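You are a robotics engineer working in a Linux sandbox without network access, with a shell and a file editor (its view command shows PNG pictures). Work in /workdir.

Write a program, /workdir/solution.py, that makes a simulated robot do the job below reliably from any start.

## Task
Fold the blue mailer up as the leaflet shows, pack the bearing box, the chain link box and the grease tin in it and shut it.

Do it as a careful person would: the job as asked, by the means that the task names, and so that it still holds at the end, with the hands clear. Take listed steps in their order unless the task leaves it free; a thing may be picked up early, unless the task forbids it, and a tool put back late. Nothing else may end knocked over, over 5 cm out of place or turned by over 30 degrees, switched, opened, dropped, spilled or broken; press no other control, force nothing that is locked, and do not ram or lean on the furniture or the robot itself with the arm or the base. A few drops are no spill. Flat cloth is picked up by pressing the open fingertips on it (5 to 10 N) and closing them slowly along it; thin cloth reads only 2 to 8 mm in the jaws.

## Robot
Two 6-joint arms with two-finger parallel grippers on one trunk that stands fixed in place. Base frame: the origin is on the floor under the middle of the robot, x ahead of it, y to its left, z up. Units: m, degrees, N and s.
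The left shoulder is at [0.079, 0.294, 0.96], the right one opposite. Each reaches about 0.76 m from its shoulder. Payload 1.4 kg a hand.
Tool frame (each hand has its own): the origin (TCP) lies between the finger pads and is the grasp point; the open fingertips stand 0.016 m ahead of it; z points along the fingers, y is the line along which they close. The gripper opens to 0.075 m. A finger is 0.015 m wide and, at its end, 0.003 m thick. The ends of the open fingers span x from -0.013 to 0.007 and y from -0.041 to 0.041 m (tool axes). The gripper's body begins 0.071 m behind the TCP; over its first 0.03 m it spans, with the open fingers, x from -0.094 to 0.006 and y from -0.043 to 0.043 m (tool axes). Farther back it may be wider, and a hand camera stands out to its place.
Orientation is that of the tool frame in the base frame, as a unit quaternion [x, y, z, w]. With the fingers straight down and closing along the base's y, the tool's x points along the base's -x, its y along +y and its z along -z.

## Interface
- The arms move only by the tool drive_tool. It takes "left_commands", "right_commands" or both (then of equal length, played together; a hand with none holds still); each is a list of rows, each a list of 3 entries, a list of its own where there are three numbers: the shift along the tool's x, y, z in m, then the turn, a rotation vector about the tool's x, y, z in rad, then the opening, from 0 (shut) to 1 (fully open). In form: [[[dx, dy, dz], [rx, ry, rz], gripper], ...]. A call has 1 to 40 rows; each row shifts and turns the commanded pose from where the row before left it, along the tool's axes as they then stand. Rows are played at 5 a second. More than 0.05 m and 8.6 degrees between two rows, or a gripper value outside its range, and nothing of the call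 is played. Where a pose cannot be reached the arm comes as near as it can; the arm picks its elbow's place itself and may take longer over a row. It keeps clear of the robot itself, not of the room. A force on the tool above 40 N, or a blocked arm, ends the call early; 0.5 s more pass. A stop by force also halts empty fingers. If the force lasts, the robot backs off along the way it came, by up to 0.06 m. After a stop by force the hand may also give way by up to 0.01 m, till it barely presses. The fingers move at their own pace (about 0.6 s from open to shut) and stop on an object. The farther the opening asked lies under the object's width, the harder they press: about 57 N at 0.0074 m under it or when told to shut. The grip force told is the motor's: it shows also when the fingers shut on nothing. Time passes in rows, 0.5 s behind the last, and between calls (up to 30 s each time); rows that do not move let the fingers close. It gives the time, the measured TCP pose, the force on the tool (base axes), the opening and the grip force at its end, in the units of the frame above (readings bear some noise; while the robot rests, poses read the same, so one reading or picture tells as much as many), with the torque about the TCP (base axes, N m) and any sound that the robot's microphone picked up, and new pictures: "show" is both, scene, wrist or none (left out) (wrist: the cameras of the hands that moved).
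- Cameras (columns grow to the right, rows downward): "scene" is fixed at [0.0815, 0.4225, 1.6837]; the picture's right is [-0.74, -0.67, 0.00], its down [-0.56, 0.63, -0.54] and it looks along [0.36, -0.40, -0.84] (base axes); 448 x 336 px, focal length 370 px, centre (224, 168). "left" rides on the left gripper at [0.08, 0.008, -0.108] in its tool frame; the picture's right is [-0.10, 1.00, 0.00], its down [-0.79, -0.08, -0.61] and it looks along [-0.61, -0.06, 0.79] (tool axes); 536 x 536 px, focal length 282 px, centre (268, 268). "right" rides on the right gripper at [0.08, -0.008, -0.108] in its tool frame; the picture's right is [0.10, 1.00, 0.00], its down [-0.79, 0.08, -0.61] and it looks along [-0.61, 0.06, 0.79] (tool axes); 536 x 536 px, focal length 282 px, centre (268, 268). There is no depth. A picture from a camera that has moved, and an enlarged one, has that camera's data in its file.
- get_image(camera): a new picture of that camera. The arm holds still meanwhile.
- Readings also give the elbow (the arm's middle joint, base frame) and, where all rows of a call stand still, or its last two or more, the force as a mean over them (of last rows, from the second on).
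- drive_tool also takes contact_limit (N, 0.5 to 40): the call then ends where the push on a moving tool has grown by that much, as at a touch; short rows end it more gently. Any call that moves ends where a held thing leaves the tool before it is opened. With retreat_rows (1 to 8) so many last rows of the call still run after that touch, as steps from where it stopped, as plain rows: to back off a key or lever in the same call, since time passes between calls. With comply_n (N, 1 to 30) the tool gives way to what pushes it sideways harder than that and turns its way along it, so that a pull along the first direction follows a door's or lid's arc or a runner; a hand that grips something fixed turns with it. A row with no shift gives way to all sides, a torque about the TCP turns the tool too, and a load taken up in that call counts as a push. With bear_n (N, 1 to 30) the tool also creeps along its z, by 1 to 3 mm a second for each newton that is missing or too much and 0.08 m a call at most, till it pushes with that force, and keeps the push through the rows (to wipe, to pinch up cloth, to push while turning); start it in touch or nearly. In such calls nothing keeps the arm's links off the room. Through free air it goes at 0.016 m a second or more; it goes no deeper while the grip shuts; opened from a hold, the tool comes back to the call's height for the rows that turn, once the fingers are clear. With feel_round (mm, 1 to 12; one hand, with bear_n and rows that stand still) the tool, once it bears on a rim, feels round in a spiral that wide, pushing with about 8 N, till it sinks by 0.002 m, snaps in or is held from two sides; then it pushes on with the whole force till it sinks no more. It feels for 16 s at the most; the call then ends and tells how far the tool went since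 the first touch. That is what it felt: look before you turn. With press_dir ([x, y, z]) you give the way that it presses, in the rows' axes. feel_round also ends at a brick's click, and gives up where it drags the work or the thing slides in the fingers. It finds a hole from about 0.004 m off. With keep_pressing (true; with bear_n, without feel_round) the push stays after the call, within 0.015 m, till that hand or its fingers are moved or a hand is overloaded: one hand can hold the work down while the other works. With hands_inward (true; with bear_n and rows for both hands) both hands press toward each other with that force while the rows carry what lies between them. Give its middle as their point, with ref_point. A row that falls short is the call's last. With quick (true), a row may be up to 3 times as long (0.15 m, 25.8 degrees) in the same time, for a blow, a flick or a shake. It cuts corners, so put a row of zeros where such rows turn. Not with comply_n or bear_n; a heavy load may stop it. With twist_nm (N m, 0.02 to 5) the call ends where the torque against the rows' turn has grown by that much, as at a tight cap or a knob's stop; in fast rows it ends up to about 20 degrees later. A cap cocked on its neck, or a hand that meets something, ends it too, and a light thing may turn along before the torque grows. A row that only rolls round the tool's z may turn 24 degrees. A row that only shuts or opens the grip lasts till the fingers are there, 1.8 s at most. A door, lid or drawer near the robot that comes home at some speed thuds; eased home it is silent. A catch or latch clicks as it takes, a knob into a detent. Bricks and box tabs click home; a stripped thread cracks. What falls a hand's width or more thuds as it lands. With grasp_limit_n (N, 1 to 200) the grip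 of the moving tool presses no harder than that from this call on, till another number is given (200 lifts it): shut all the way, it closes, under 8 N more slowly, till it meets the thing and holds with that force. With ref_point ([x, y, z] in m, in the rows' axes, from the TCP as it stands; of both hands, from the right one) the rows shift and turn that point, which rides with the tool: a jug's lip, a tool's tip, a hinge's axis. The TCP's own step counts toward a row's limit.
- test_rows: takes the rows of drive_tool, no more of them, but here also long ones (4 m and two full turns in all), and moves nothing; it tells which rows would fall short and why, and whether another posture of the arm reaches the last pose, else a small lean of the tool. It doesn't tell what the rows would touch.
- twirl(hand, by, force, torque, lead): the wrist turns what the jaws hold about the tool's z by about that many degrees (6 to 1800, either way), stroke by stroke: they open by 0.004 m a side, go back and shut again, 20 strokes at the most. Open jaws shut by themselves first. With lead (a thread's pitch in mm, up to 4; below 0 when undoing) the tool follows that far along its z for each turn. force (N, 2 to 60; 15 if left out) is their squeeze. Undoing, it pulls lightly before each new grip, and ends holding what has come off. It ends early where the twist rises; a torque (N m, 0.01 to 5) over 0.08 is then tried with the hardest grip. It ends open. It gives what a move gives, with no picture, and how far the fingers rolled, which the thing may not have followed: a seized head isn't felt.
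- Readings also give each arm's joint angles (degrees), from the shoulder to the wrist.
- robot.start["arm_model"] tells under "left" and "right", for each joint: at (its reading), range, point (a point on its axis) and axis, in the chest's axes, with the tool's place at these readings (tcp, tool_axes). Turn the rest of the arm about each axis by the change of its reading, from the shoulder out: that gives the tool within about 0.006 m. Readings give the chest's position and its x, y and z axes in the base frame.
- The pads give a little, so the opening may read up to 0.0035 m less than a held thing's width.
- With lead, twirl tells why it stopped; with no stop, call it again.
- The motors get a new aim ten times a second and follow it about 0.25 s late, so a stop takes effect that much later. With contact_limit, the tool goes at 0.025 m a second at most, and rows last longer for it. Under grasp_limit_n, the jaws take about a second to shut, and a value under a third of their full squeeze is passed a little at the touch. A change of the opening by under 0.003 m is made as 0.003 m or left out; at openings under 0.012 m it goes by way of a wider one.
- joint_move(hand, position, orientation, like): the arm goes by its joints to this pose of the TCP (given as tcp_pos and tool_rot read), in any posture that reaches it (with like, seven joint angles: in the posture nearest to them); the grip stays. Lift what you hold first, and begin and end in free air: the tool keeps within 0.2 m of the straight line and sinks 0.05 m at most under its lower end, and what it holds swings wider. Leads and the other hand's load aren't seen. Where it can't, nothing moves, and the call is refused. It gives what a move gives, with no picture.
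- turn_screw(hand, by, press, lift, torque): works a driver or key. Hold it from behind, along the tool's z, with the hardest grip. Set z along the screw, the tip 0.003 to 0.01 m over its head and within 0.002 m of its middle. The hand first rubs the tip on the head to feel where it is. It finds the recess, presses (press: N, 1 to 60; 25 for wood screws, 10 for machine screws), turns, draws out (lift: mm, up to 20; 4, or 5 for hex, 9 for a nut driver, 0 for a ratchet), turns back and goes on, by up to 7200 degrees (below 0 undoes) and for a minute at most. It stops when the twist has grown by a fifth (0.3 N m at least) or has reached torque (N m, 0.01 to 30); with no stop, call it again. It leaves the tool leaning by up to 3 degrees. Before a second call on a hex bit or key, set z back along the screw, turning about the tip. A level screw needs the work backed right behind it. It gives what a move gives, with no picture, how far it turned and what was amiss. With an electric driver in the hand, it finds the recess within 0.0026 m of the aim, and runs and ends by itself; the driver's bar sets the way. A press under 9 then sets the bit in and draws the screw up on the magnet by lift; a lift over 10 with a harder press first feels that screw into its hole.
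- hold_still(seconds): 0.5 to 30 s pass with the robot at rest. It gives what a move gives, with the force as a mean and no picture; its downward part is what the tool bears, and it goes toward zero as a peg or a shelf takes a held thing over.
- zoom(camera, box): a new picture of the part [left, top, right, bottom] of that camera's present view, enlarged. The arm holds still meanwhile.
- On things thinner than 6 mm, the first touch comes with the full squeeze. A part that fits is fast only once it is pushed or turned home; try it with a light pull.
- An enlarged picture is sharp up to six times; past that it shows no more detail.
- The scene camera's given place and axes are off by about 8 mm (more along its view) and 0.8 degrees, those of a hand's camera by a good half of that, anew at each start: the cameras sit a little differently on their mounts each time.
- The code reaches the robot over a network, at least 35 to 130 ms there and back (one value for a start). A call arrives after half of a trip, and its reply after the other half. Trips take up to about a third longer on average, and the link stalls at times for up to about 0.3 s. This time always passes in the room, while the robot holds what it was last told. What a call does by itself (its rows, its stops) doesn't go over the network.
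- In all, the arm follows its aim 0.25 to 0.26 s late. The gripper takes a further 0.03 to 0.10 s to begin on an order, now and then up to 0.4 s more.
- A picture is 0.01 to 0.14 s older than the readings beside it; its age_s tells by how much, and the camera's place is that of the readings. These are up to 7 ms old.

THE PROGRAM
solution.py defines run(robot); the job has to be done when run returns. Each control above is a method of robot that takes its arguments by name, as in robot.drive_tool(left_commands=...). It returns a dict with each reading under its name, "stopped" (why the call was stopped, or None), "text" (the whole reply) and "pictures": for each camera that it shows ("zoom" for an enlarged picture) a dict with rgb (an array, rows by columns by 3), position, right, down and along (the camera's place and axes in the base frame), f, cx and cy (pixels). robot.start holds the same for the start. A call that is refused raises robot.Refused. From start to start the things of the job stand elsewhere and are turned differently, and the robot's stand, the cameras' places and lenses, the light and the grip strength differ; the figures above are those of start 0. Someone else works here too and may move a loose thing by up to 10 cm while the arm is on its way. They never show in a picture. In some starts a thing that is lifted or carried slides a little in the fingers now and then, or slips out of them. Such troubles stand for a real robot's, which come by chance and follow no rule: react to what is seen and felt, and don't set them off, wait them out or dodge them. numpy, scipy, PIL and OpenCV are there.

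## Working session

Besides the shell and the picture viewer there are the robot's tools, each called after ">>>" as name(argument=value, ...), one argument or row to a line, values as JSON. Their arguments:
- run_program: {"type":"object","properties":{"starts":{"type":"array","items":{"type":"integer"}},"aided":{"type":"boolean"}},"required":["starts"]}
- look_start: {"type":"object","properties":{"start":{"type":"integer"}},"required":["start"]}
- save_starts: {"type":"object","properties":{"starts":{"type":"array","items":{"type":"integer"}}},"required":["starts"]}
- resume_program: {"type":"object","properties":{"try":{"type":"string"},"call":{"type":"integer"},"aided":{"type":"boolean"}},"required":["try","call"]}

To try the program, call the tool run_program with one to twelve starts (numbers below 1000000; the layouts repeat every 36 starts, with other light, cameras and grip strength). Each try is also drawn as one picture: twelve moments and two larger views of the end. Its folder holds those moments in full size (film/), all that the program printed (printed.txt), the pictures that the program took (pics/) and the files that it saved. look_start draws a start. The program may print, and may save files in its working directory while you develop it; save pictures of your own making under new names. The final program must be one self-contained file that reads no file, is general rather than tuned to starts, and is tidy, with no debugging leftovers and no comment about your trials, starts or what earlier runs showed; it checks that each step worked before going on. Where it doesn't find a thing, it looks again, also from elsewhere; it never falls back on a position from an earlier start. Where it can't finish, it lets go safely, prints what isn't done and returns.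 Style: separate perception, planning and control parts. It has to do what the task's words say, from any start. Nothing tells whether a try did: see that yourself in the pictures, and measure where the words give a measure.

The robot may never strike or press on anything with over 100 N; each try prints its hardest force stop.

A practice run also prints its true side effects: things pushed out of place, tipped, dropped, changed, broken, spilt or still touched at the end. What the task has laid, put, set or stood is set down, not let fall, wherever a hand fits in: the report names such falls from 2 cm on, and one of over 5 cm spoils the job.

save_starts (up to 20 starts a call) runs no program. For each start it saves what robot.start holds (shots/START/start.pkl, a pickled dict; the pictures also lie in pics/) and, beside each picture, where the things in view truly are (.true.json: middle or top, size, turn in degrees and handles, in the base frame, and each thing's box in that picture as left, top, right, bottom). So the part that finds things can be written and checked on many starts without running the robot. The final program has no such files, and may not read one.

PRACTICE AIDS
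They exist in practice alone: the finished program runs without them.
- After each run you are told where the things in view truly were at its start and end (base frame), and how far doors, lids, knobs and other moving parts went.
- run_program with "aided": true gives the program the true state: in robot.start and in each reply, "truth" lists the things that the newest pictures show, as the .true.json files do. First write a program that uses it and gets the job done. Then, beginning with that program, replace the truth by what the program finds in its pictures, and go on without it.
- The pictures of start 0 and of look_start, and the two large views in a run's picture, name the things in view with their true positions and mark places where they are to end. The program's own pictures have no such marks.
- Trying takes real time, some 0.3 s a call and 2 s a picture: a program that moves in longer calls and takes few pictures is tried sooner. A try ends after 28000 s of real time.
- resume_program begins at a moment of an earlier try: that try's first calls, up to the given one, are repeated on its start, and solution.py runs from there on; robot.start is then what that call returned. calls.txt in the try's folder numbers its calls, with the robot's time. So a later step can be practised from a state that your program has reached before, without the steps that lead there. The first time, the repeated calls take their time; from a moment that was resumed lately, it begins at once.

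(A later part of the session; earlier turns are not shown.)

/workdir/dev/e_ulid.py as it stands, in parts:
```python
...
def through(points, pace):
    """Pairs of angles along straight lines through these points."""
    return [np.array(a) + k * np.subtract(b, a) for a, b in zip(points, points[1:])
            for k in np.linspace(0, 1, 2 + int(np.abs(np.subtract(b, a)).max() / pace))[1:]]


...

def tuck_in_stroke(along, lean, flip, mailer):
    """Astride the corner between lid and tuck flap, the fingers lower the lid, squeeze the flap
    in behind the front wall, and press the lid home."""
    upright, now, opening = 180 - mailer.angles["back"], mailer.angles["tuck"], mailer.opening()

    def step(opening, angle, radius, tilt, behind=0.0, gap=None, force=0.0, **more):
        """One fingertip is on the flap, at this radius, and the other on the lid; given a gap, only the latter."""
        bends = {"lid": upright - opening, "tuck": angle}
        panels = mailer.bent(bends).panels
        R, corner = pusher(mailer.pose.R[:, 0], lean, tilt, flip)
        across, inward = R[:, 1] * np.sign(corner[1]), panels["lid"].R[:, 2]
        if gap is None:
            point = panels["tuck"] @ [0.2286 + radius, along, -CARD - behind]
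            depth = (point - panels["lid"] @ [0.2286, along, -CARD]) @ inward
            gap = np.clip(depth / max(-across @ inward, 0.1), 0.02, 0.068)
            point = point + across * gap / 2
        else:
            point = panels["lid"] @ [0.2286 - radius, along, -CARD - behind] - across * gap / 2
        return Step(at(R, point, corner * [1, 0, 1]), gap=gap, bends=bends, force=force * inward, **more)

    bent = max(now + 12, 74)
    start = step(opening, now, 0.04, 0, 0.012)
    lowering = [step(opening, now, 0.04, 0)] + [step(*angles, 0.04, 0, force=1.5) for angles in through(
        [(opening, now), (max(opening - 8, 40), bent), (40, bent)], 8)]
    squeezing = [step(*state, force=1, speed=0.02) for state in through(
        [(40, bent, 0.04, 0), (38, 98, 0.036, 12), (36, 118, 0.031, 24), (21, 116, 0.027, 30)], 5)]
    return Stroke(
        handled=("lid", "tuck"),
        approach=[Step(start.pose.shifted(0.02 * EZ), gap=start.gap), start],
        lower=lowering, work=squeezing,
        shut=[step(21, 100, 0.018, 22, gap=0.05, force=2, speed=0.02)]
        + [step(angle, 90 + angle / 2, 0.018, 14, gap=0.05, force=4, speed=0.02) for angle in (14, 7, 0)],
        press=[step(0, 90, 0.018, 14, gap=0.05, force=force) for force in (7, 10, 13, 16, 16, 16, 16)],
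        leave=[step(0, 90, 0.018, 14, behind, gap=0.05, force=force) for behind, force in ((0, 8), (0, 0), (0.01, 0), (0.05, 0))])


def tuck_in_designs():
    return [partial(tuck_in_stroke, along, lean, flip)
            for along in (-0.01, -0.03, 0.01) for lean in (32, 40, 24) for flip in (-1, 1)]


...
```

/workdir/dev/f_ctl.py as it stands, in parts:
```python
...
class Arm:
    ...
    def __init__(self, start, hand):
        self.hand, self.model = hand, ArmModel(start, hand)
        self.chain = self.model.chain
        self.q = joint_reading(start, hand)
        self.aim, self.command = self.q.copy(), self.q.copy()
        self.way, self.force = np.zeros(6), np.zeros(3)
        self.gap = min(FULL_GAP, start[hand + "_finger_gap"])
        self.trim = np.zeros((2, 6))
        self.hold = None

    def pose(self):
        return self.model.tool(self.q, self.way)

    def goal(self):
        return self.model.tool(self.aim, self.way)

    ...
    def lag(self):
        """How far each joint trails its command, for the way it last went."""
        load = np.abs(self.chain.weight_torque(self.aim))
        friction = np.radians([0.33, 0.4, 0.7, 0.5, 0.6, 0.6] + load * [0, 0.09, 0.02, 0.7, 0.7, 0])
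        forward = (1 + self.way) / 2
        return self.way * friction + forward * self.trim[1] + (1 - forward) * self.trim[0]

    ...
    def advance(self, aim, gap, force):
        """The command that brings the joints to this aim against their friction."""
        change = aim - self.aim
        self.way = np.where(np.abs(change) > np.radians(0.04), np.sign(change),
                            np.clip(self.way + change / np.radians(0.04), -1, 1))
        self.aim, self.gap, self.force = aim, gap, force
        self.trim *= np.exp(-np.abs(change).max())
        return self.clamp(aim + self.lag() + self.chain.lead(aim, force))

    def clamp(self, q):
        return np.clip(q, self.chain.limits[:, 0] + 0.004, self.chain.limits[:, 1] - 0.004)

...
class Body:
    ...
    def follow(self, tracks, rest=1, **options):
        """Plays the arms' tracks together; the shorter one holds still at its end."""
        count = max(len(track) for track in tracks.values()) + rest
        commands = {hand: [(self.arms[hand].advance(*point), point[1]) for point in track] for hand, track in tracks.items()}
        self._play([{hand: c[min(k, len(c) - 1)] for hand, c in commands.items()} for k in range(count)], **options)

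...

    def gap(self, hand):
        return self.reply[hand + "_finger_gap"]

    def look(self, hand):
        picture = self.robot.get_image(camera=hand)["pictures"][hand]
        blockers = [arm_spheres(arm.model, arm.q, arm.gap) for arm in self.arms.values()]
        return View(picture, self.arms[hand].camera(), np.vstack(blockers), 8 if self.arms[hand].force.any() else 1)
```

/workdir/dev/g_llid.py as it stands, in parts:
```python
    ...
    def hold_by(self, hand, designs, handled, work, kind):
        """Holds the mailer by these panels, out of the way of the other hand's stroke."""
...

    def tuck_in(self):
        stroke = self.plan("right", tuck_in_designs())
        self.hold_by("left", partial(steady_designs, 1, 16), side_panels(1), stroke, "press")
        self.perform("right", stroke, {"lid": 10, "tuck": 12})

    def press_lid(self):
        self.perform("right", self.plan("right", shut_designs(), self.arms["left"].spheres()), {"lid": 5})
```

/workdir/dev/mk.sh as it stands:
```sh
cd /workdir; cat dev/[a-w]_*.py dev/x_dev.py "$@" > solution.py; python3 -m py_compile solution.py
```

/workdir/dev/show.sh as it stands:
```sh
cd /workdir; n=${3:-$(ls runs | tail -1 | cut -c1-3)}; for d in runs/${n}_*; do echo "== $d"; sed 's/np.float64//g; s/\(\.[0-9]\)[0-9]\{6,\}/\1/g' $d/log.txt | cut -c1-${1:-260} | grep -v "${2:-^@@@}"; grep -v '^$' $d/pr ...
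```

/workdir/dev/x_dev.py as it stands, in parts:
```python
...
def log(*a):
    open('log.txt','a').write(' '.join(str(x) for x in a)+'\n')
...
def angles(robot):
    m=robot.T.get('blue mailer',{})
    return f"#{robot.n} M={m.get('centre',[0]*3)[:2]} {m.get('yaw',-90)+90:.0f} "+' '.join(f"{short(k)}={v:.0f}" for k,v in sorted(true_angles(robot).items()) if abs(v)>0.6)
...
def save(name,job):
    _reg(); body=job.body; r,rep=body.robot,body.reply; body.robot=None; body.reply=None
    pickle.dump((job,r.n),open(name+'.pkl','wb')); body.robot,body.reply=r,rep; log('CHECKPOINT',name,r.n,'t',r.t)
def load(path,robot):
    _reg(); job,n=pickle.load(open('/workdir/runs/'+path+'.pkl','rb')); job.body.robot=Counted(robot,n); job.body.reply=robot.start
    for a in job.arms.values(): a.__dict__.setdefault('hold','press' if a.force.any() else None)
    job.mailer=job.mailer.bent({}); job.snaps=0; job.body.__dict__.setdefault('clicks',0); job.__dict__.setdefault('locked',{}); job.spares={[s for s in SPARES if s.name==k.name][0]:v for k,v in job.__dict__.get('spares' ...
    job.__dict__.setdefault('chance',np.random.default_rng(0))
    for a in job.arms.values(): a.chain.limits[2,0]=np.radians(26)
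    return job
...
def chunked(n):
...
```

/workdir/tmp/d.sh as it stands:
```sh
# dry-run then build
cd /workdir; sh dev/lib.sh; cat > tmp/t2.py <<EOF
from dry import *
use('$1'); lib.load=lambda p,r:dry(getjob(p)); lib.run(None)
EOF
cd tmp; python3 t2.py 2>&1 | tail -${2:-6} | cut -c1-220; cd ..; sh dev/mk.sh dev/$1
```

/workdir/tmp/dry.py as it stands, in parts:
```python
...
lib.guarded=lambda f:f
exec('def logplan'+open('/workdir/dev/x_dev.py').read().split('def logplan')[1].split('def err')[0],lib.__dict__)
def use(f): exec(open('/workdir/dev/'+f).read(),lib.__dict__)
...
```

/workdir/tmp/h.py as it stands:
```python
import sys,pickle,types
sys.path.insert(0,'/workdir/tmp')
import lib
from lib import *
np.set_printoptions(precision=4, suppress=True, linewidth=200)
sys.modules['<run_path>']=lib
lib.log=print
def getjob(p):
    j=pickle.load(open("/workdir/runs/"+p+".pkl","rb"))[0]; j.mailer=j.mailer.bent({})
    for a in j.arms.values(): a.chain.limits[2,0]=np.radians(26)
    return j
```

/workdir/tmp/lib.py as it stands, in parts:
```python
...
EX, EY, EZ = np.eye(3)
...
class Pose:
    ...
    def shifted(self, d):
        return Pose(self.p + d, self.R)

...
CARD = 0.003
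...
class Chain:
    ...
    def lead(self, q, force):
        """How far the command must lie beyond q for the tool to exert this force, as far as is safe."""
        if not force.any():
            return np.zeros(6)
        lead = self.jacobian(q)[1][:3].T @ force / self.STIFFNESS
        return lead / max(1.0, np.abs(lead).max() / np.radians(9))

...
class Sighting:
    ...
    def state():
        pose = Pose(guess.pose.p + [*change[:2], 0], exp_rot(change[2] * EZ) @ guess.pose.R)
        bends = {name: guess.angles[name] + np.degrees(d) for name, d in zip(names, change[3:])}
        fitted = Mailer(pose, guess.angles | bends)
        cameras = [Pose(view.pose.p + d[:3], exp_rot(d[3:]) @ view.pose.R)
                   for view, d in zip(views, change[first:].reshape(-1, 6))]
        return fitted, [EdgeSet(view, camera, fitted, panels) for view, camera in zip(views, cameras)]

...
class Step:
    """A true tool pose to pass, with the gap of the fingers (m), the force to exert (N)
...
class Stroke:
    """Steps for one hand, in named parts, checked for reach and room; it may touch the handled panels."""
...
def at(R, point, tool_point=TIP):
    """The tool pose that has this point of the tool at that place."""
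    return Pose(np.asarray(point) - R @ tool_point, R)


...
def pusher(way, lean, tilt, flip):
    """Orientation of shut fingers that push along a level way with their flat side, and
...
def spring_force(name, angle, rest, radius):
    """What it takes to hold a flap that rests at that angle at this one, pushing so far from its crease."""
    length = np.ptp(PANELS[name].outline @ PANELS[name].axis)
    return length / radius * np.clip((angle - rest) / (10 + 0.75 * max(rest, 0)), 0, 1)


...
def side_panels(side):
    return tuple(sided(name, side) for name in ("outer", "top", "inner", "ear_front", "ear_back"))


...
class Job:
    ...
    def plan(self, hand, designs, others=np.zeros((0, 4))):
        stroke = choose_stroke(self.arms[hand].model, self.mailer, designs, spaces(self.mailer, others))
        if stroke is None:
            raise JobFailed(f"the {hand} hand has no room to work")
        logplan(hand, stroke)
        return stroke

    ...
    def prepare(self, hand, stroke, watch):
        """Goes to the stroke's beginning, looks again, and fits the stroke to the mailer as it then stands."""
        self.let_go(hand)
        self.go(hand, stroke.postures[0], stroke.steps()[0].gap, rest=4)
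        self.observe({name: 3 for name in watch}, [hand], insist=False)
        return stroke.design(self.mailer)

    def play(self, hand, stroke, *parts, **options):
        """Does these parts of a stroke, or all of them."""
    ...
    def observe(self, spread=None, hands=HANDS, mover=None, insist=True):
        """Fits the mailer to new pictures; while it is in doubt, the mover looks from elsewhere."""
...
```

```bash
cd /workdir; sh dev/show.sh 200 '^      #'
```

```text
== runs/077_start0
plan right clasp_stroke outer_right 0.022 42 -1 2 m2
  see#489 [0.39  0.116] 0.5 s0.75/176 
    press err [-1  0 -3] F [ 1 -1  5] gap 9.2
  see#494 [0.385 0.118] -19.9 s0.84/212 
plan right tuck_bend_stroke 0.0 36 -1 112 28 m21
plan left steady_stroke 1 0.0 0 26 -1 16 m15
  see#497 [0.386 0.118] -19.3 s0.86/243 
      settle [ 0.16 -0.79  0.65  0.25 -0.    0.08] 4.5
    press err [ 0  0 -2] F [ 4  2 18] gap 0.0
  see#502 [0.384 0.119] -19.9 s0.94/207 
      settle [ 0.4  -0.49  1.11 -0.54  0.33  0.39] 3.8
    grasp err [4 5 4] F [-4 -3  0] gap 2.3
    work err [-2  7  4] F [-5 -3  2] gap 2.5
    back err [5 4 2] F [ 0 -1  0] gap 2.3
  see#511 [0.386 0.121] -19.9 s0.87/382 tuck=56 lid=-5 
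CHECKPOINT b1 511 t 1284.0
plan right tuck_in_stroke -0.01 40 -1 m24
  see#513 [0.384 0.118] -19.8 s0.90/102 front=92(90) ['floor']
      settle [ 0.13 -1.42  1.5  -0.27  0.19 -0.22] 5.9
      settle [ 0.13 -1.32  1.5  -0.27  0.19 -0.12] 5.4
     > lid=0 tuck=68 err [-4  5  3] F [4 2 1] | T lid=1.2 tuck=61.9
     > lid=19 tuck=74 err [0 4 2] F [4 2 2] | T lid=15.2 tuck=72.7
     > lid=43 tuck=74 err [-5  9  4] F [1 0 2] | T lid=42.5 tuck=58.5
     > lid=51 tuck=74 err [-4  9  3] F [1 1 4] | T lid=49.0 tuck=65.1
    lower err [-4  9  3] F [1 1 4] gap 61.6
     > lid=52 tuck=88 err [-4  9  5] F [1 4 2] | T lid=51.0 tuck=73.3
     > lid=53 tuck=102 err [-7 10  3] F [1 3 1] | T lid=54.8 tuck=76.2
     > lid=54 tuck=114 err [-11  11   0] F [-2  0  3] | T lid=57.7 tuck=79.9
     > lid=62 tuck=117 err [-10  11   2] F [-2  1  4] | T lid=64.0 tuck=81.5
     > lid=70 tuck=116 err [-10  12   0] F [-2  1  3] | T lid=71.1 tuck=76.4
    work err [-10  12   0] F [-2  1  3] gap 40.7
     > lid=84 tuck=94 err [-4 -3 -9] F [-1 -2  5] | T lid=85.9 tuck=49.5
     > lid=91 tuck=90 err [-2 -3  2] F [-2 -2  9] | T lid=86.3 tuck=44.4
    shut err [-2 -3  2] F [-2 -2  9] gap 49.9
     > lid=91 tuck=90 err [-4 -4 -3] F [-3 -1 15] | T lid=86.8 tuck=35.5
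     > lid=91 tuck=90 err [-4 -4 -2] F [-3 -1 15] | T lid=86.9 tuck=35.0
     > lid=91 tuck=90 err [-4 -4 -3] F [-2 -1 15] | T lid=87.0 tuck=35.0
    press err [-4 -4 -3] F [-2 -1 15] gap 49.9
     > lid=91 tuck=90 err [1 0 1] F [-1  0 -1] | T lid=82.2 tuck=42.3
     > lid=91 tuck=90 err [ 0  0 -3] F [ 0  0 -2] | T lid=61.5 tuck=42.6
  see#534 [0.387 0.118] -20.0 s0.82/323 lid=62 tuck=43 
  see#536 [0.387 0.119] -19.7 s0.63/401 lid=86(67) tuck=93(47) ['lid', 'tuck']
  see#538 [0.388 0.121] -19.9 s0.54/613 back=92(89) lid=61(53) tuck=97(55) wingL=88(91) ['lid', 'tuck', 'floor']
CHECKPOINT b2 538 t 1352.6
```

```bash
cd /workdir; sh dev/show.sh 200 | sed -n '10,200p' | grep -v '^     > '; ls runs/077_start0/pics | tail; tail -12 runs/077_start0/calls.txt | cut -c1-150
```

```text
  see#497 [0.386 0.118] -19.3 s0.86/243 
      settle [ 0.16 -0.79  0.65  0.25 -0.    0.08] 4.5
    press err [ 0  0 -2] F [ 4  2 18] gap 0.0
  see#502 [0.384 0.119] -19.9 s0.94/207 
      settle [ 0.4  -0.49  1.11 -0.54  0.33  0.39] 3.8
    grasp err [4 5 4] F [-4 -3  0] gap 2.3
      #506 back=85 lid=-20 tuck=106
    work err [-2  7  4] F [-5 -3  2] gap 2.5
      #507 back=89 lid=-5 tuck=62
    back err [5 4 2] F [ 0 -1  0] gap 2.3
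      #508 tuck=55
  see#511 [0.386 0.121] -19.9 s0.87/382 tuck=56 lid=-5 
CHECKPOINT b1 511 t 1284.0
plan right tuck_in_stroke -0.01 40 -1 m24
  see#513 [0.384 0.118] -19.8 s0.90/102 front=92(90) ['floor']
      settle [ 0.13 -1.42  1.5  -0.27  0.19 -0.22] 5.9
      settle [ 0.13 -1.32  1.5  -0.27  0.19 -0.12] 5.4
      #517 lid=1 tuck=62
      #518 lid=15 tuck=73
      #519 lid=42 tuck=58
      #520 lid=49 tuck=65
    lower err [-4  9  3] F [1 1 4] gap 61.6
      #521 tuck=73
      #522 lid=55 tuck=76
      #523 lid=58 tuck=80
      #524 lid=64
      #525 lid=71 tuck=76
    work err [-10  12   0] F [-2  1  3] gap 40.7
      #526 lid=86 tuck=50
      #527 tuck=44
    shut err [-2 -3  2] F [-2 -2  9] gap 49.9
      #528 tuck=36
    press err [-4 -4 -3] F [-2 -1 15] gap 49.9
      #531 lid=82 tuck=42
      #532 lid=62
  see#534 [0.387 0.118] -20.0 s0.82/323 lid=62 tuck=43 
      #535 lid=67 tuck=47
  see#536 [0.387 0.119] -19.7 s0.63/401 lid=86(67) tuck=93(47) ['lid', 'tuck']
      #537 lid=53 tuck=55 M=[0.436, 0.108, 0.741] 7.0 t0
  see#538 [0.388 0.121] -19.9 s0.54/613 back=92(89) lid=61(53) tuck=97(55) wingL=88(91) ['lid', 'tuck', 'floor']
CHECKPOINT b2 538 t 1352.6
579_right.json
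579_right.png
599_left.json
599_left.png
600_right.json
600_right.png
602_right.json
602_right.png
605_right.json
605_right.png
527 1318.3 s drive_tool
528 1319.7 s drive_tool
529 1321.1 s drive_tool
530 1322.2 s drive_tool
531 1324.7 s drive_tool
532 1327.3 s drive_tool
533 1327.4 s get_image
534 1327.6 s get_image
535 1337.5 s drive_tool
536 1337.7 s get_image
537 1352.6 s drive_tool
538 1352.8 s get_image
```

View /workdir/runs/077_start0/film.png

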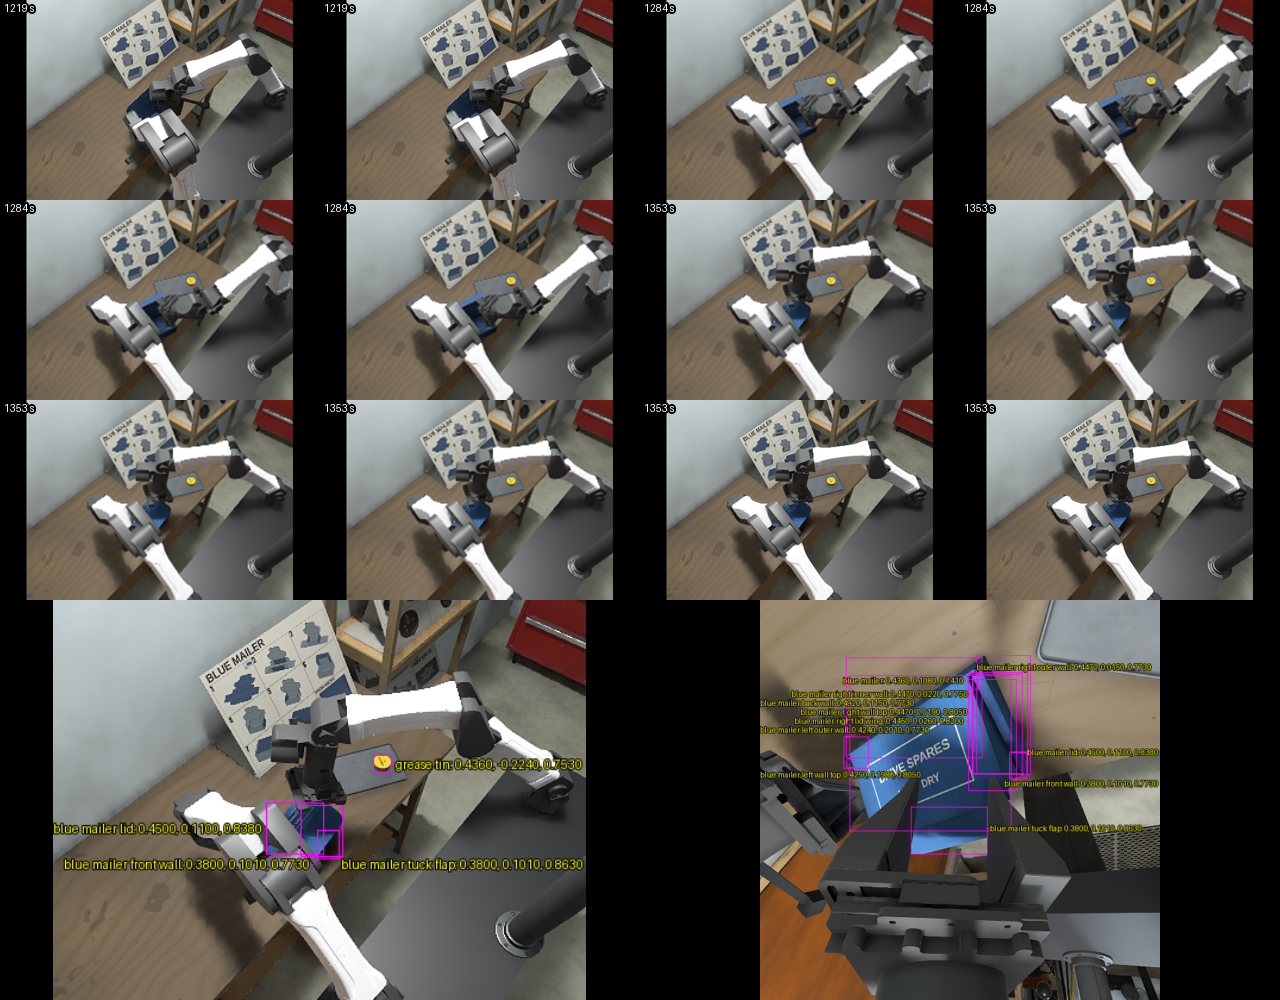

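```bash
cd /workdir; python3 - <<'EOF'
s=open('dev/e_ulid.py').read()
a=s.index('def tuck_in_stroke'); b=s.index('def tuck_in_designs')
new='''def tuck_in_stroke(along, lean, flip, mailer):
    """Astride the corner between lid and tuck flap, the fingers lower the lid, push the flap
    in behind the front wall, and press the lid home."""
    upright, now, opening = 180 - mailer.angles["back"], mailer.angles["tuck"], mailer.opening()

    def jaws(opening, angle, tilt):
        bends = {"lid": upright - opening, "tuck": angle}
        R, corner = pusher(mailer.pose.R[:, 0], lean, tilt, flip)
        return bends, mailer.bent(bends), R, corner * [1, 0, 1], R[:, 1] * np.sign(corner[1])

    def on_flap(opening, angle, radius, tilt, behind=0.0, **more):
        """The near fingertip is on the flap, at this radius, and the far one is over the lid."""
        bends, shape, R, corner, across = jaws(opening, angle, tilt)
        lid, point = shape.panels["lid"], shape.panels["tuck"] @ [0.2286 + radius, along, -CARD - behind]
        depth = (point - lid @ [0.2286, along, -CARD]) @ lid.R[:, 2] + 0.003
        gap = np.clip(depth / max(-across @ lid.R[:, 2], 0.1), 0.02, 0.068)
        levers = [np.cross(axis, point - hinge) for hinge, axis in map(shape.crease, bends)]
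        force = np.linalg.pinv(levers) @ [spring_force(name, bends[name], mailer.angles[name], 1.0) for name in bends]
        return Step(at(R, point + across * gap / 2, corner), gap=gap, bends=bends, force=force * (behind == 0), **more)

    def on_lid(opening, tilt, force, behind=0.0, **more):
        bends, shape, R, corner, across = jaws(opening, 90 + opening / 2, tilt)
        lid = shape.panels["lid"]
        point = lid @ [0.21, along, -CARD - behind]
        return Step(at(R, point - across * 0.025, corner), gap=0.05, bends=bends, force=force * lid.R[:, 2], **more)

    bent = max(now + 14, 76)
    start = on_flap(opening, now, 0.038, 0, 0.012)
    return Stroke(
        handled=("lid", "tuck"),
        approach=[Step(start.pose.shifted(0.015 * EZ), gap=start.gap), start],
        lower=[on_flap(opening, now, 0.038, 0)] + [on_flap(*angles, 0.038, 0) for angles in through(
            [(opening, now), (max(opening - 8, 42), bent), (42, bent)], 8)],
        work=[on_flap(*state, speed=0.02) for state in through(
            [(42, bent, 0.038, 0), (40, 100, 0.036, 14), (38, 122, 0.033, 28)], 6)],
        insert=[on_flap(*state, speed=0.02) for state in through([(38, 122, 0.033, 28), (21, 118, 0.028, 32)], 5)],
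        shut=[on_lid(20, 24, 2, speed=0.02)] + [on_lid(angle, 14, 4, speed=0.02) for angle in (14, 7, 0)],
        press=[on_lid(0, 14, force) for force in (7, 10, 13, 16, 16, 16, 16)],
        leave=[on_lid(0, 14, force, behind) for force, behind in ((8, 0), (0, 0), (0, 0.01), (0, 0.1))])


'''
s=s[:a]+new+s[b:]
s=s.replace("for lean in (32, 40, 24) for","for lean in (40, 32, 46) for")
open('dev/e_ulid.py','w').write(s)

s=open('dev/g_llid.py').read()
a=s.index('    def tuck_in'); b=s.index('    def press_lid')
s=s[:a]+'''    def tuck_in(self):
        stroke = self.plan("right", tuck_in_designs())
        self.hold_by("left", partial(steady_designs, 1, 16), side_panels(1), stroke, "press")
        stroke = self.prepare("right", stroke, {"lid": 10, "tuck": 12})
        self.play("right", stroke, "approach", "lower", "work")
        self.body.insist("right")
        self.observe({"lid": 5, "tuck": 12}, insist=False)
        self.play("right", stroke, "insert")
        self.observe({"lid": 5, "tuck": 12}, insist=False)
        self.play("right", stroke, "shut", "press", "leave")
        self.observe({"lid": 12, "tuck": 12})

'''+s[b:]
open('dev/g_llid.py','w').write(s)

s=open('dev/f_ctl.py').read()
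s=s.replace('''        self.way, self.force = np.zeros(6), np.zeros(3)
        self.gap = min(''','''        self.way, self.force, self.boost = np.zeros(6), np.zeros(3), np.zeros(3)
        self.gap = min(''')
s=s.replace('''        return self.clamp(aim + self.lag() + self.chain.lead(aim, force))''','''        self.boost = self.boost * force.any()
        return self.clamp(aim + self.lag() + self.chain.lead(aim, force + self.boost))''')
s=s.replace('''    def gap(self, hand):''','''    def insist(self, hand):
        """Pushes harder or softer, for the rest of this push, till the tool is where it should be."""
        arm = self.arms[hand]
        for _ in range(3):
            short = arm.goal().p - arm.pose().p
            log('      insist', np.round(short * 1e3, 1), np.round(arm.boost, 1), np.round(arm.force, 1))
            if np.linalg.norm(short) < 0.003:
                break
            arm.boost = arm.boost + 300 * np.clip(short, -0.007, 0.007)
            self.follow({hand: [(arm.aim, arm.gap, arm.force)]}, rest=2)

    def gap(self, hand):''')
open('dev/f_ctl.py','w').write(s)

s=open('dev/x_dev.py').read()
s=s.replace("for a in job.arms.values(): a.chain.limits[2,0]=np.radians(26)","for a in job.arms.values(): a.chain.limits[2,0]=np.radians(26); a.__dict__.setdefault('boost',np.zeros(3))")
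open('dev/x_dev.py','w').write(s)
s=open('tmp/h.py').read()
s=s.replace("a.chain.limits[2,0]=np.radians(26)","a.chain.limits[2,0]=np.radians(26); a.__dict__.setdefault('boost',np.zeros(3))")
open('tmp/h.py','w').write(s)
EOF
cat > dev/e41.py <<'EOF'
@guarded
def run(robot):
    job=load('077_start0/b1',robot); job.spares={}; chunked(2)
    job.tuck_in()
    save('b2',job)
EOF
sh tmp/d.sh e41.py 12
```

```text
plan right tuck_in_stroke -0.01 40 -1 m25
```

>>> resume_program(
  try="077_start0",
  call=511,
  aided=true,
)

```text
start 0: the program ran to its end; ended at 1338 s after 34 calls; force stops 0; side effects: spares mailer left roll is still touched; picture: runs/078_start0/film.png
truly, at the start (base frame, m): blue mailer middle [0.488, 0.246, 0.741], turned -85.0 degrees; bearing box middle [0.511, -0.099, 0.752], turned -27.0 degrees; blue mailer inside top [0.492, 0.246, 0.743], turned -85.0 degrees; chain link box middle [0.473, -0.162, 0.752], turned -34.0 degrees; grease tin middle [0.436, -0.224, 0.753], turned -31.0 degrees; blue mailer front wall middle [0.401, 0.238, 0.741], turned to 0.0 degrees (shut 90.0, open 0.0); blue mailer right front ear middle [0.412, 0.124, 0.741], turned to -0.0 degrees (shut 90.0, open 0.0); blue mailer left front ear middle [0.392, 0.353, 0.741], turned to -0.0 degrees (shut 90.0, open 0.0); blue mailer right outer wall middle [0.499, 0.121, 0.741], turned to -0.0 degrees (shut 90.0, open 0.0); blue mailer right wall top middle [0.502, 0.087, 0.741], turned to 0.0 degrees (shut 90.0, open 0.0); blue mailer left outer wall middle [0.477, 0.37, 0.741], turned to -0.0 degrees (shut 90.0, open 0.0); blue mailer right inner wall middle [0.505, 0.053, 0.741], turned to 0.0 degrees (shut 90.0, open 0.0); blue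 mailer back wall middle [0.576, 0.254, 0.741], turned to -0.0 degrees (shut 90.0, open 0.0); blue mailer left wall top middle [0.474, 0.405, 0.741], turned to 0.0 degrees (shut 90.0, open 0.0); blue mailer right back ear middle [0.584, 0.139, 0.741], turned to 0.0 degrees (shut 90.0, open 0.0); blue mailer left inner wall middle [0.471, 0.439, 0.741], turned to 0.0 degrees (shut 90.0, open 0.0)
truly, at the end (base frame, m): blue mailer middle [0.395, 0.121, 0.741], turned -109.0 degrees; bearing box middle [0.408, 0.164, 0.751], turned 66.0 degrees; blue mailer inside top [0.398, 0.12, 0.743], turned -109.0 degrees; chain link box middle [0.393, 0.122, 0.751], turned -19.0 degrees; grease tin middle [0.436, -0.224, 0.753], turned -31.0 degrees; blue mailer left lid wing middle [0.42, 0.199, 0.818], turned to 90.6 degrees (shut 90.0, open 0.0); blue mailer left wall top middle [0.424, 0.206, 0.805], turned to 81.1 degrees (shut 90.0, open 0.0); blue mailer left inner wall middle [0.423, 0.203, 0.774], turned to 98.2 degrees (shut 90.0, open 0.0); blue mailer left outer wall middle [0.425, 0.209, 0.773], turned to 90.4 degrees (shut 90.0, open 0.0); blue mailer left front ear middle [0.394, 0.217, 0.772], turned to 90.0 degrees (shut 90.0, open 0.0); blue mailer tuck flap middle [0.343, 0.14, 0.851], turned to 73.3 degrees (shut 90.0, open 0.0); blue mailer lid middle [0.406, 0.117, 0.837], turned to 54.6 degrees (shut 90.0, open 0.0); blue mailer front wall middle [0.341, 0.14, 0.773], turned to 89.5 degrees (shut 90.0, open 0.0); blue mailer back wall middle [0.448, 0.103, 0.773], turned to 89.8 degrees (shut 90.0, open 0.0); blue mailer right lid wing middle [0.366, 0.044, 0.818], turned to 88.9 degrees (shut 90.0, open 0.0); spares tray middle [0.473, -0.162, 0.745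], turned -31.0 degrees
truly, parts that move: blue mailer front wall turns from 90 (shut) to 0 (open) degrees: 0 at the start, 0 to 90.3 on the way, 89.5 at the end; blue mailer right front ear turns from 90 (shut) to 0 (open) degrees: -0 at the start, -0 to 89.6 on the way, 89.5 at the end; blue mailer left front ear turns from 90 (shut) to 0 (open) degrees: -0 at the start, -0 to 90 on the way, 90 at the end; blue mailer right outer wall turns from 90 (shut) to 0 (open) degrees: -0 at the start, -0 to 89.9 on the way, 89.6 at the end; blue mailer right wall top turns from 90 (shut) to 0 (open) degrees: 0 at the start, 0 to 81.6 on the way, 81.4 at the end; blue mailer left outer wall turns from 90 (shut) to 0 (open) degrees: -0 at the start, -0 to 90.4 on the way, 90.4 at the end; blue mailer right inner wall turns from 90 (shut) to 0 (open) degrees: 0 at the start, 0 to 98.8 on the way, 97.9 at the end; blue mailer back wall turns from 90 (shut) to 0 (open) degrees: -0 at the start, -0 to 91.2 on the way, 89.8 at the end
```

```bash
cd /workdir; sh dev/show.sh 200 '^      #'
```

```text
== runs/078_start0
plan right tuck_in_stroke -0.01 40 -1 m25
  see#513 [0.383 0.119] -19.6 s0.95/119 
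      settle [ 0.01 -1.8   2.2  -0.56  0.66  0.22] 6.8
      settle [ 0.01 -1.4   1.8  -0.26  0.56  0.22] 5.8
     > lid=-3 tuck=62 err [4 1 2] F [4 2 1] | T lid=-1.6 tuck=55.9
     > lid=2 tuck=76 err [1 2 0] F [4 3 3] | T lid=4.3 tuck=70.2
     > lid=17 tuck=76 err [ 4  0 -1] F [5 3 2] | T lid=16.2 tuck=75.0
     > lid=33 tuck=76 err [4 1 1] F [3 2 2] | T lid=30.5 tuck=75.8
     > lid=48 tuck=76 err [6 2 4] F [-1 -1  4] | T lid=38.4 tuck=84.6
    lower err [6 2 4] F [-1 -1  4] gap 61.4
     > lid=49 tuck=86 err [5 4 3] F [1 3 2] | T lid=43.3 tuck=87.7
     > lid=50 tuck=95 err [4 4 2] F [1 3 2] | T lid=45.6 tuck=92.9
     > lid=51 tuck=106 err [5 2 0] F [-1  2  4] | T lid=45.9 tuck=104.3
     > lid=52 tuck=116 err [ 5  2 -2] F [-2  0  4] | T lid=48.5 tuck=116.3
     > lid=52 tuck=122 err [ 6  1 -2] F [-2  0  3] | T lid=48.0 tuck=122.9
    work err [ 6  1 -2] F [-2  0  3] gap 40.5
      insist [-6.4 -1.   1.9] [0. 0. 0.] [ 4.  -1.4 -3.4]
      insist [-6.7 -1.1  1.7] [-1.9 -0.3  0.6] [ 4.  -1.4 -3.4]
      insist [-4.8 -2.7  1.2] [-3.9 -0.6  1.1] [ 4.  -1.4 -3.4]
  see#531 [0.386 0.119] -19.8 s0.80/433 lid=48 tuck=124 wingR=87(89) ['floor']
     > lid=61 tuck=120 err [6 1 4] F [1 2 4] | T lid=50.7 tuck=122.2
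     > lid=69 tuck=118 err [ 8 -1  7] F [-1  1  4] | T lid=56.0 tuck=124.4
    insert err [ 8 -1  7] F [-1  1  4] gap 42.1
  see#535 [0.386 0.118] -19.7 s0.77/442 lid=55 tuck=126 ['floor']
     > lid=76 tuck=97 err [-28  -9 -21] F [2 3 1] | T lid=88.5 tuck=91.1
     > lid=90 tuck=90 err [-24   6  -4] F [-1  1  9] | T lid=88.3 tuck=91.3
    shut err [-24   6  -4] F [-1  1  9] gap 48.5
     > lid=90 tuck=90 err [-21   8  -7] F [-1  0  9] | T lid=88.3 tuck=91.3
     > lid=90 tuck=90 err [-20   8  -8] F [-2  0 10] | T lid=88.3 tuck=91.3
     > lid=90 tuck=90 err [-21   8  -9] F [-2  0 10] | T lid=88.3 tuck=91.3
     > lid=90 tuck=90 err [-21   8  -9] F [-3 -1 10] | T lid=88.3 tuck=91.3
    press err [-21   8  -9] F [-3 -1 10] gap 48.5
     > lid=90 tuck=90 err [-16   8  -7] F [-4 -5  1] | T lid=88.5 tuck=91.1
     > lid=90 tuck=90 err [-2  1 -6] F [ 0  0 -2] | T lid=54.6 tuck=73.3
  see#545 [0.38  0.131] -19.9 s0.46/297 front=96(90) back=82(90) lid=79(55) tuck=92(73) ['lid', 'tuck', 'floor']
CHECKPOINT b2 545 t 1337.5
```

```bash
cd /workdir; python3 - <<'EOF'
s=open('dev/e_ulid.py').read()
s=s.replace('''    def on_flap(opening, angle, radius, tilt, behind=0.0, **more):''','''    def on_flap(opening, angle, radius, tilt, down=0.0, behind=0.0, **more):''')
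s=s.replace("force=force * (behind == 0), **more)","force=force * (behind == 0) - down * EZ, **more)")
s=s.replace("@ lid.R[:, 2] + 0.003\n","@ lid.R[:, 2]\n")
s=s.replace("start = on_flap(opening, now, 0.038, 0, 0.012)","start = on_flap(opening, now, 0.038, 0, behind=0.012)")
s=s.replace("[(42, bent, 0.038, 0), (40, 100, 0.036, 14), (38, 122, 0.033, 28)]","[(42, bent, 0.038, 0), (39, 100, 0.034, 14), (36, 116, 0.03, 26)]")
s=s.replace("through([(38, 122, 0.033, 28), (21, 118, 0.028, 32)], 5)","through([(36, 116, 0.03, 26, 0), (17, 110, 0.022, 28, 3)], 5)")
s=s.replace("point = lid @ [0.21, along, -CARD - behind]","point = lid @ [0.202, along, -CARD - behind]")
s=s.replace("point - across * 0.025, corner), gap=0.05,","point - across * 0.028, corner), gap=0.056,")
s=s.replace("shut=[on_lid(20, 24, 2, speed=0.02)] + [on_lid(angle, 14, 4, speed=0.02) for angle in (14, 7, 0)]","shut=[on_lid(17, 20, 3, speed=0.02)] + [on_lid(angle, 14, 4, speed=0.02) for angle in (11, 5, 0)]")
open('dev/e_ulid.py','w').write(s)
s=open('dev/g_llid.py').read()
s=s.replace('        self.body.insist("right")\n','')
open('dev/g_llid.py','w').write(s)
s=open('dev/f_ctl.py').read()
s=s.replace('''self.way, self.force, self.boost = np.zeros(6), np.zeros(3), np.zeros(3)''','''self.way, self.force = np.zeros(6), np.zeros(3)''')
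s=s.replace('''        self.boost = self.boost * force.any()\n''','').replace("force + self.boost","force")
a=s.index('    def insist'); b=s.index('    def gap(self, hand)')
s=s[:a]+s[b:]
open('dev/f_ctl.py','w').write(s)
EOF
cat > dev/e41.py <<'EOF'
@guarded
def run(robot):
    job=load('077_start0/b1',robot); job.spares={}; chunked(2)
    job.tuck_in()
    save('b2',job)
    for k in range(3):
        job.body.robot.hold_still(seconds=5); job.body.look('right'); state(job,'wait','lid','tuck','front','back')
EOF
sh tmp/d.sh e41.py 3
```

```text
                                                       ~~~~~~~^^^^^^
  File "<string>", line 7, in run
AttributeError: 'R' object has no attribute 'hold_still'
```

>>> resume_program(
  try="077_start0",
  call=511,
  aided=true,
)

```text
start 0: the program ran to its end; ended at 1351 s after 36 calls; force stops 0; side effects: spares mailer left roll is still touched; picture: runs/079_start0/film.png
truly, at the start (base frame, m): blue mailer middle [0.488, 0.246, 0.741], turned -85.0 degrees; bearing box middle [0.511, -0.099, 0.752], turned -27.0 degrees; blue mailer inside top [0.492, 0.246, 0.743], turned -85.0 degrees; chain link box middle [0.473, -0.162, 0.752], turned -34.0 degrees; grease tin middle [0.436, -0.224, 0.753], turned -31.0 degrees; blue mailer front wall middle [0.401, 0.238, 0.741], turned to 0.0 degrees (shut 90.0, open 0.0); blue mailer right front ear middle [0.412, 0.124, 0.741], turned to -0.0 degrees (shut 90.0, open 0.0); blue mailer left front ear middle [0.392, 0.353, 0.741], turned to -0.0 degrees (shut 90.0, open 0.0); blue mailer right outer wall middle [0.499, 0.121, 0.741], turned to -0.0 degrees (shut 90.0, open 0.0); blue mailer right wall top middle [0.502, 0.087, 0.741],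 turned to 0.0 degrees (shut 90.0, open 0.0); blue mailer left outer wall middle [0.477, 0.37, 0.741], turned to -0.0 degrees (shut 90.0, open 0.0); blue mailer right inner wall middle [0.505, 0.053, 0.741], turned to 0.0 degrees (shut 90.0, open 0.0); blue mailer back wall middle [0.576, 0.254, 0.741], turned to -0.0 degrees (shut 90.0, open 0.0); blue mailer left wall top middle [0.474, 0.405, 0.741], turned to 0.0 degrees (shut 90.0, open 0.0); blue mailer right back ear middle [0.584, 0.139, 0.741], turned to 0.0 degrees (shut 90.0, open 0.0); blue mailer left inner wall middle [0.471, 0.439, 0.741], turned to 0.0 degrees (shut 90.0, open 0.0)
truly, at the end (base frame, m): grease tin middle [0.436, -0.224, 0.753], turned -31.0 degrees; blue mailer left wall top middle [0.424, 0.206, 0.805], turned to 81.1 degrees (shut 90.0, open 0.0); blue mailer left lid wing middle [0.423, 0.198, 0.779], turned to 90.6 degrees (shut 90.0, open 0.0); blue mailer left inner wall middle [0.423, 0.203, 0.774], turned to 98.2 degrees (shut 90.0, open 0.0); blue mailer left outer wall middle [0.426, 0.209, 0.773], turned to 90.4 degrees (shut 90.0, open 0.0); blue mailer lid middle [0.396, 0.121, 0.802], turned to 91.4 degrees (shut 90.0, open 0.0); blue mailer tuck flap middle [0.345, 0.139, 0.772], turned to 88.1 degrees (shut 90.0, open 0.0); blue mailer front wall middle [0.342, 0.14, 0.773], turned to 89.5 degrees (shut 90.0, open 0.0); blue mailer back wall middle [0.449, 0.103, 0.773], turned to 90.9 degrees (shut 90.0, open 0.0); blue mailer right wall top middle [0.366, 0.036, 0.805], turned to 81.4 degrees (shut 90.0, open 0.0); blue mailer right inner wall middle [0.368, 0.04, 0.775], turned to 97.9 degrees (shut 90.0, open 0.0); blue mailer right outer wall middle [0.365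, 0.033, 0.773], turned to 89.6 degrees (shut 90.0, open 0.0); spares tray middle [0.473, -0.162, 0.745], turned -31.0 degrees
truly, parts that move: blue mailer front wall turns from 90 (shut) to 0 (open) degrees: 0 at the start, 0 to 90.3 on the way, 89.5 at the end; blue mailer right front ear turns from 90 (shut) to 0 (open) degrees: -0 at the start, -0 to 89.5 on the way, 89.5 at the end; blue mailer left front ear turns from 90 (shut) to 0 (open) degrees: -0 at the start, -0 to 90 on the way, 90 at the end; blue mailer right outer wall turns from 90 (shut) to 0 (open) degrees: -0 at the start, -0 to 89.6 on the way, 89.6 at the end; blue mailer right wall top turns from 90 (shut) to 0 (open) degrees: 0 at the start, 0 to 81.4 on the way, 81.4 at the end; blue mailer left outer wall turns from 90 (shut) to 0 (open) degrees: -0 at the start, -0 to 90.4 on the way, 90.4 at the end; blue mailer right inner wall turns from 90 (shut) to 0 (open) degrees: 0 at the start, 0 to 97.9 on the way, 97.9 at the end; blue mailer back wall turns from 90 (shut) to 0 (open) degrees: -0 at the start, -0 to 91.2 on the way, 90.9 at the end
```

```bash
cd /workdir; sh dev/show.sh 200 '^      #'
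```

```text
== runs/079_start0
plan right tuck_in_stroke -0.01 40 -1 m25
  see#513 [0.382 0.119] -19.7 s0.95/121 lid=-7(-5) 
      settle [ 0.06 -1.27  1.23  0.23  0.37  0.29] 6.3
      settle [-0.04 -0.77  0.73 -0.07  0.37  0.19] 3.6
     > lid=-4 tuck=62 err [1 0 1] F [4 2 2] | T lid=-1.2 tuck=56.7
     > lid=1 tuck=76 err [-1  0  0] F [2 1 2] | T lid=4.7 tuck=68.5
     > lid=17 tuck=76 err [ 3 -1  0] F [4 3 2] | T lid=16.9 tuck=73.0
     > lid=32 tuck=76 err [ 3 -1  0] F [2 2 2] | T lid=31.6 tuck=74.1
     > lid=48 tuck=76 err [3 1 2] F [-1  0  3] | T lid=43.4 tuck=77.1
    lower err [3 1 2] F [-1  0  3] gap 57.3
     > lid=49 tuck=86 err [3 2 1] F [2 3 2] | T lid=48.7 tuck=79.9
     > lid=50 tuck=95 err [2 2 0] F [1 4 2] | T lid=51.4 tuck=85.4
     > lid=52 tuck=105 err [ 2  1 -2] F [-3  2  4] | T lid=53.3 tuck=96.4
     > lid=54 tuck=116 err [ 3  0 -5] F [-2  2  4] | T lid=57.7 tuck=111.3
    work err [ 3  0 -5] F [-2  2  4] gap 37.5
  see#527 [0.387 0.118] -19.6 s0.75/457 lid=57 tuck=112 ['floor']
     > lid=64 tuck=113 err [ 7 -2 -2] F [-3  2  4] | T lid=63.3 tuck=115.3
     > lid=73 tuck=110 err [ 9 -2  1] F [-4  1  7] | T lid=71.2 tuck=113.3
    insert err [ 9 -2  1] F [-4  1  7] gap 36.6
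  see#531 [0.387 0.118] -19.5 s0.76/437 lid=70 tuck=115 ['tuck', 'floor']
     > lid=79 tuck=96 err [ 0 -7 -9] F [2 1 2] | T lid=84.0 tuck=95.2
     > lid=90 tuck=90 err [-2 -7 -8] F [-2 -2  9] | T lid=91.5 tuck=88.1
    shut err [-2 -7 -8] F [-2 -2  9] gap 56.1
     > lid=90 tuck=90 err [-2 -7 -9] F [-2 -1 12] | T lid=91.5 tuck=88.1
     > lid=90 tuck=90 err [-3 -7 -9] F [-2 -2 14] | T lid=91.5 tuck=88.1
     > lid=90 tuck=90 err [-2 -7 -9] F [-2 -3 14] | T lid=91.5 tuck=88.1
     > lid=90 tuck=90 err [-2 -7 -9] F [-3 -3 14] | T lid=91.5 tuck=88.1
    press err [-2 -7 -9] F [-3 -3 14] gap 56.4
     > lid=90 tuck=90 err [ 0 -6 -4] F [-1 -2  4] | T lid=91.5 tuck=88.1
     > lid=90 tuck=90 err [ 1 -2 -5] F [ 0 -1 -2] | T lid=91.5 tuck=88.1
  see#541 [0.386 0.116] -20.1 s0.92/418 lid=89(92) tuck=87 
CHECKPOINT b2 541 t 1331.3
wait lid=91.5 tuck=88.1 front=89.5 back=90.9
wait lid=91.4 tuck=88.1 front=89.5 back=90.9
wait lid=91.4 tuck=88.1 front=89.5 back=90.9
```

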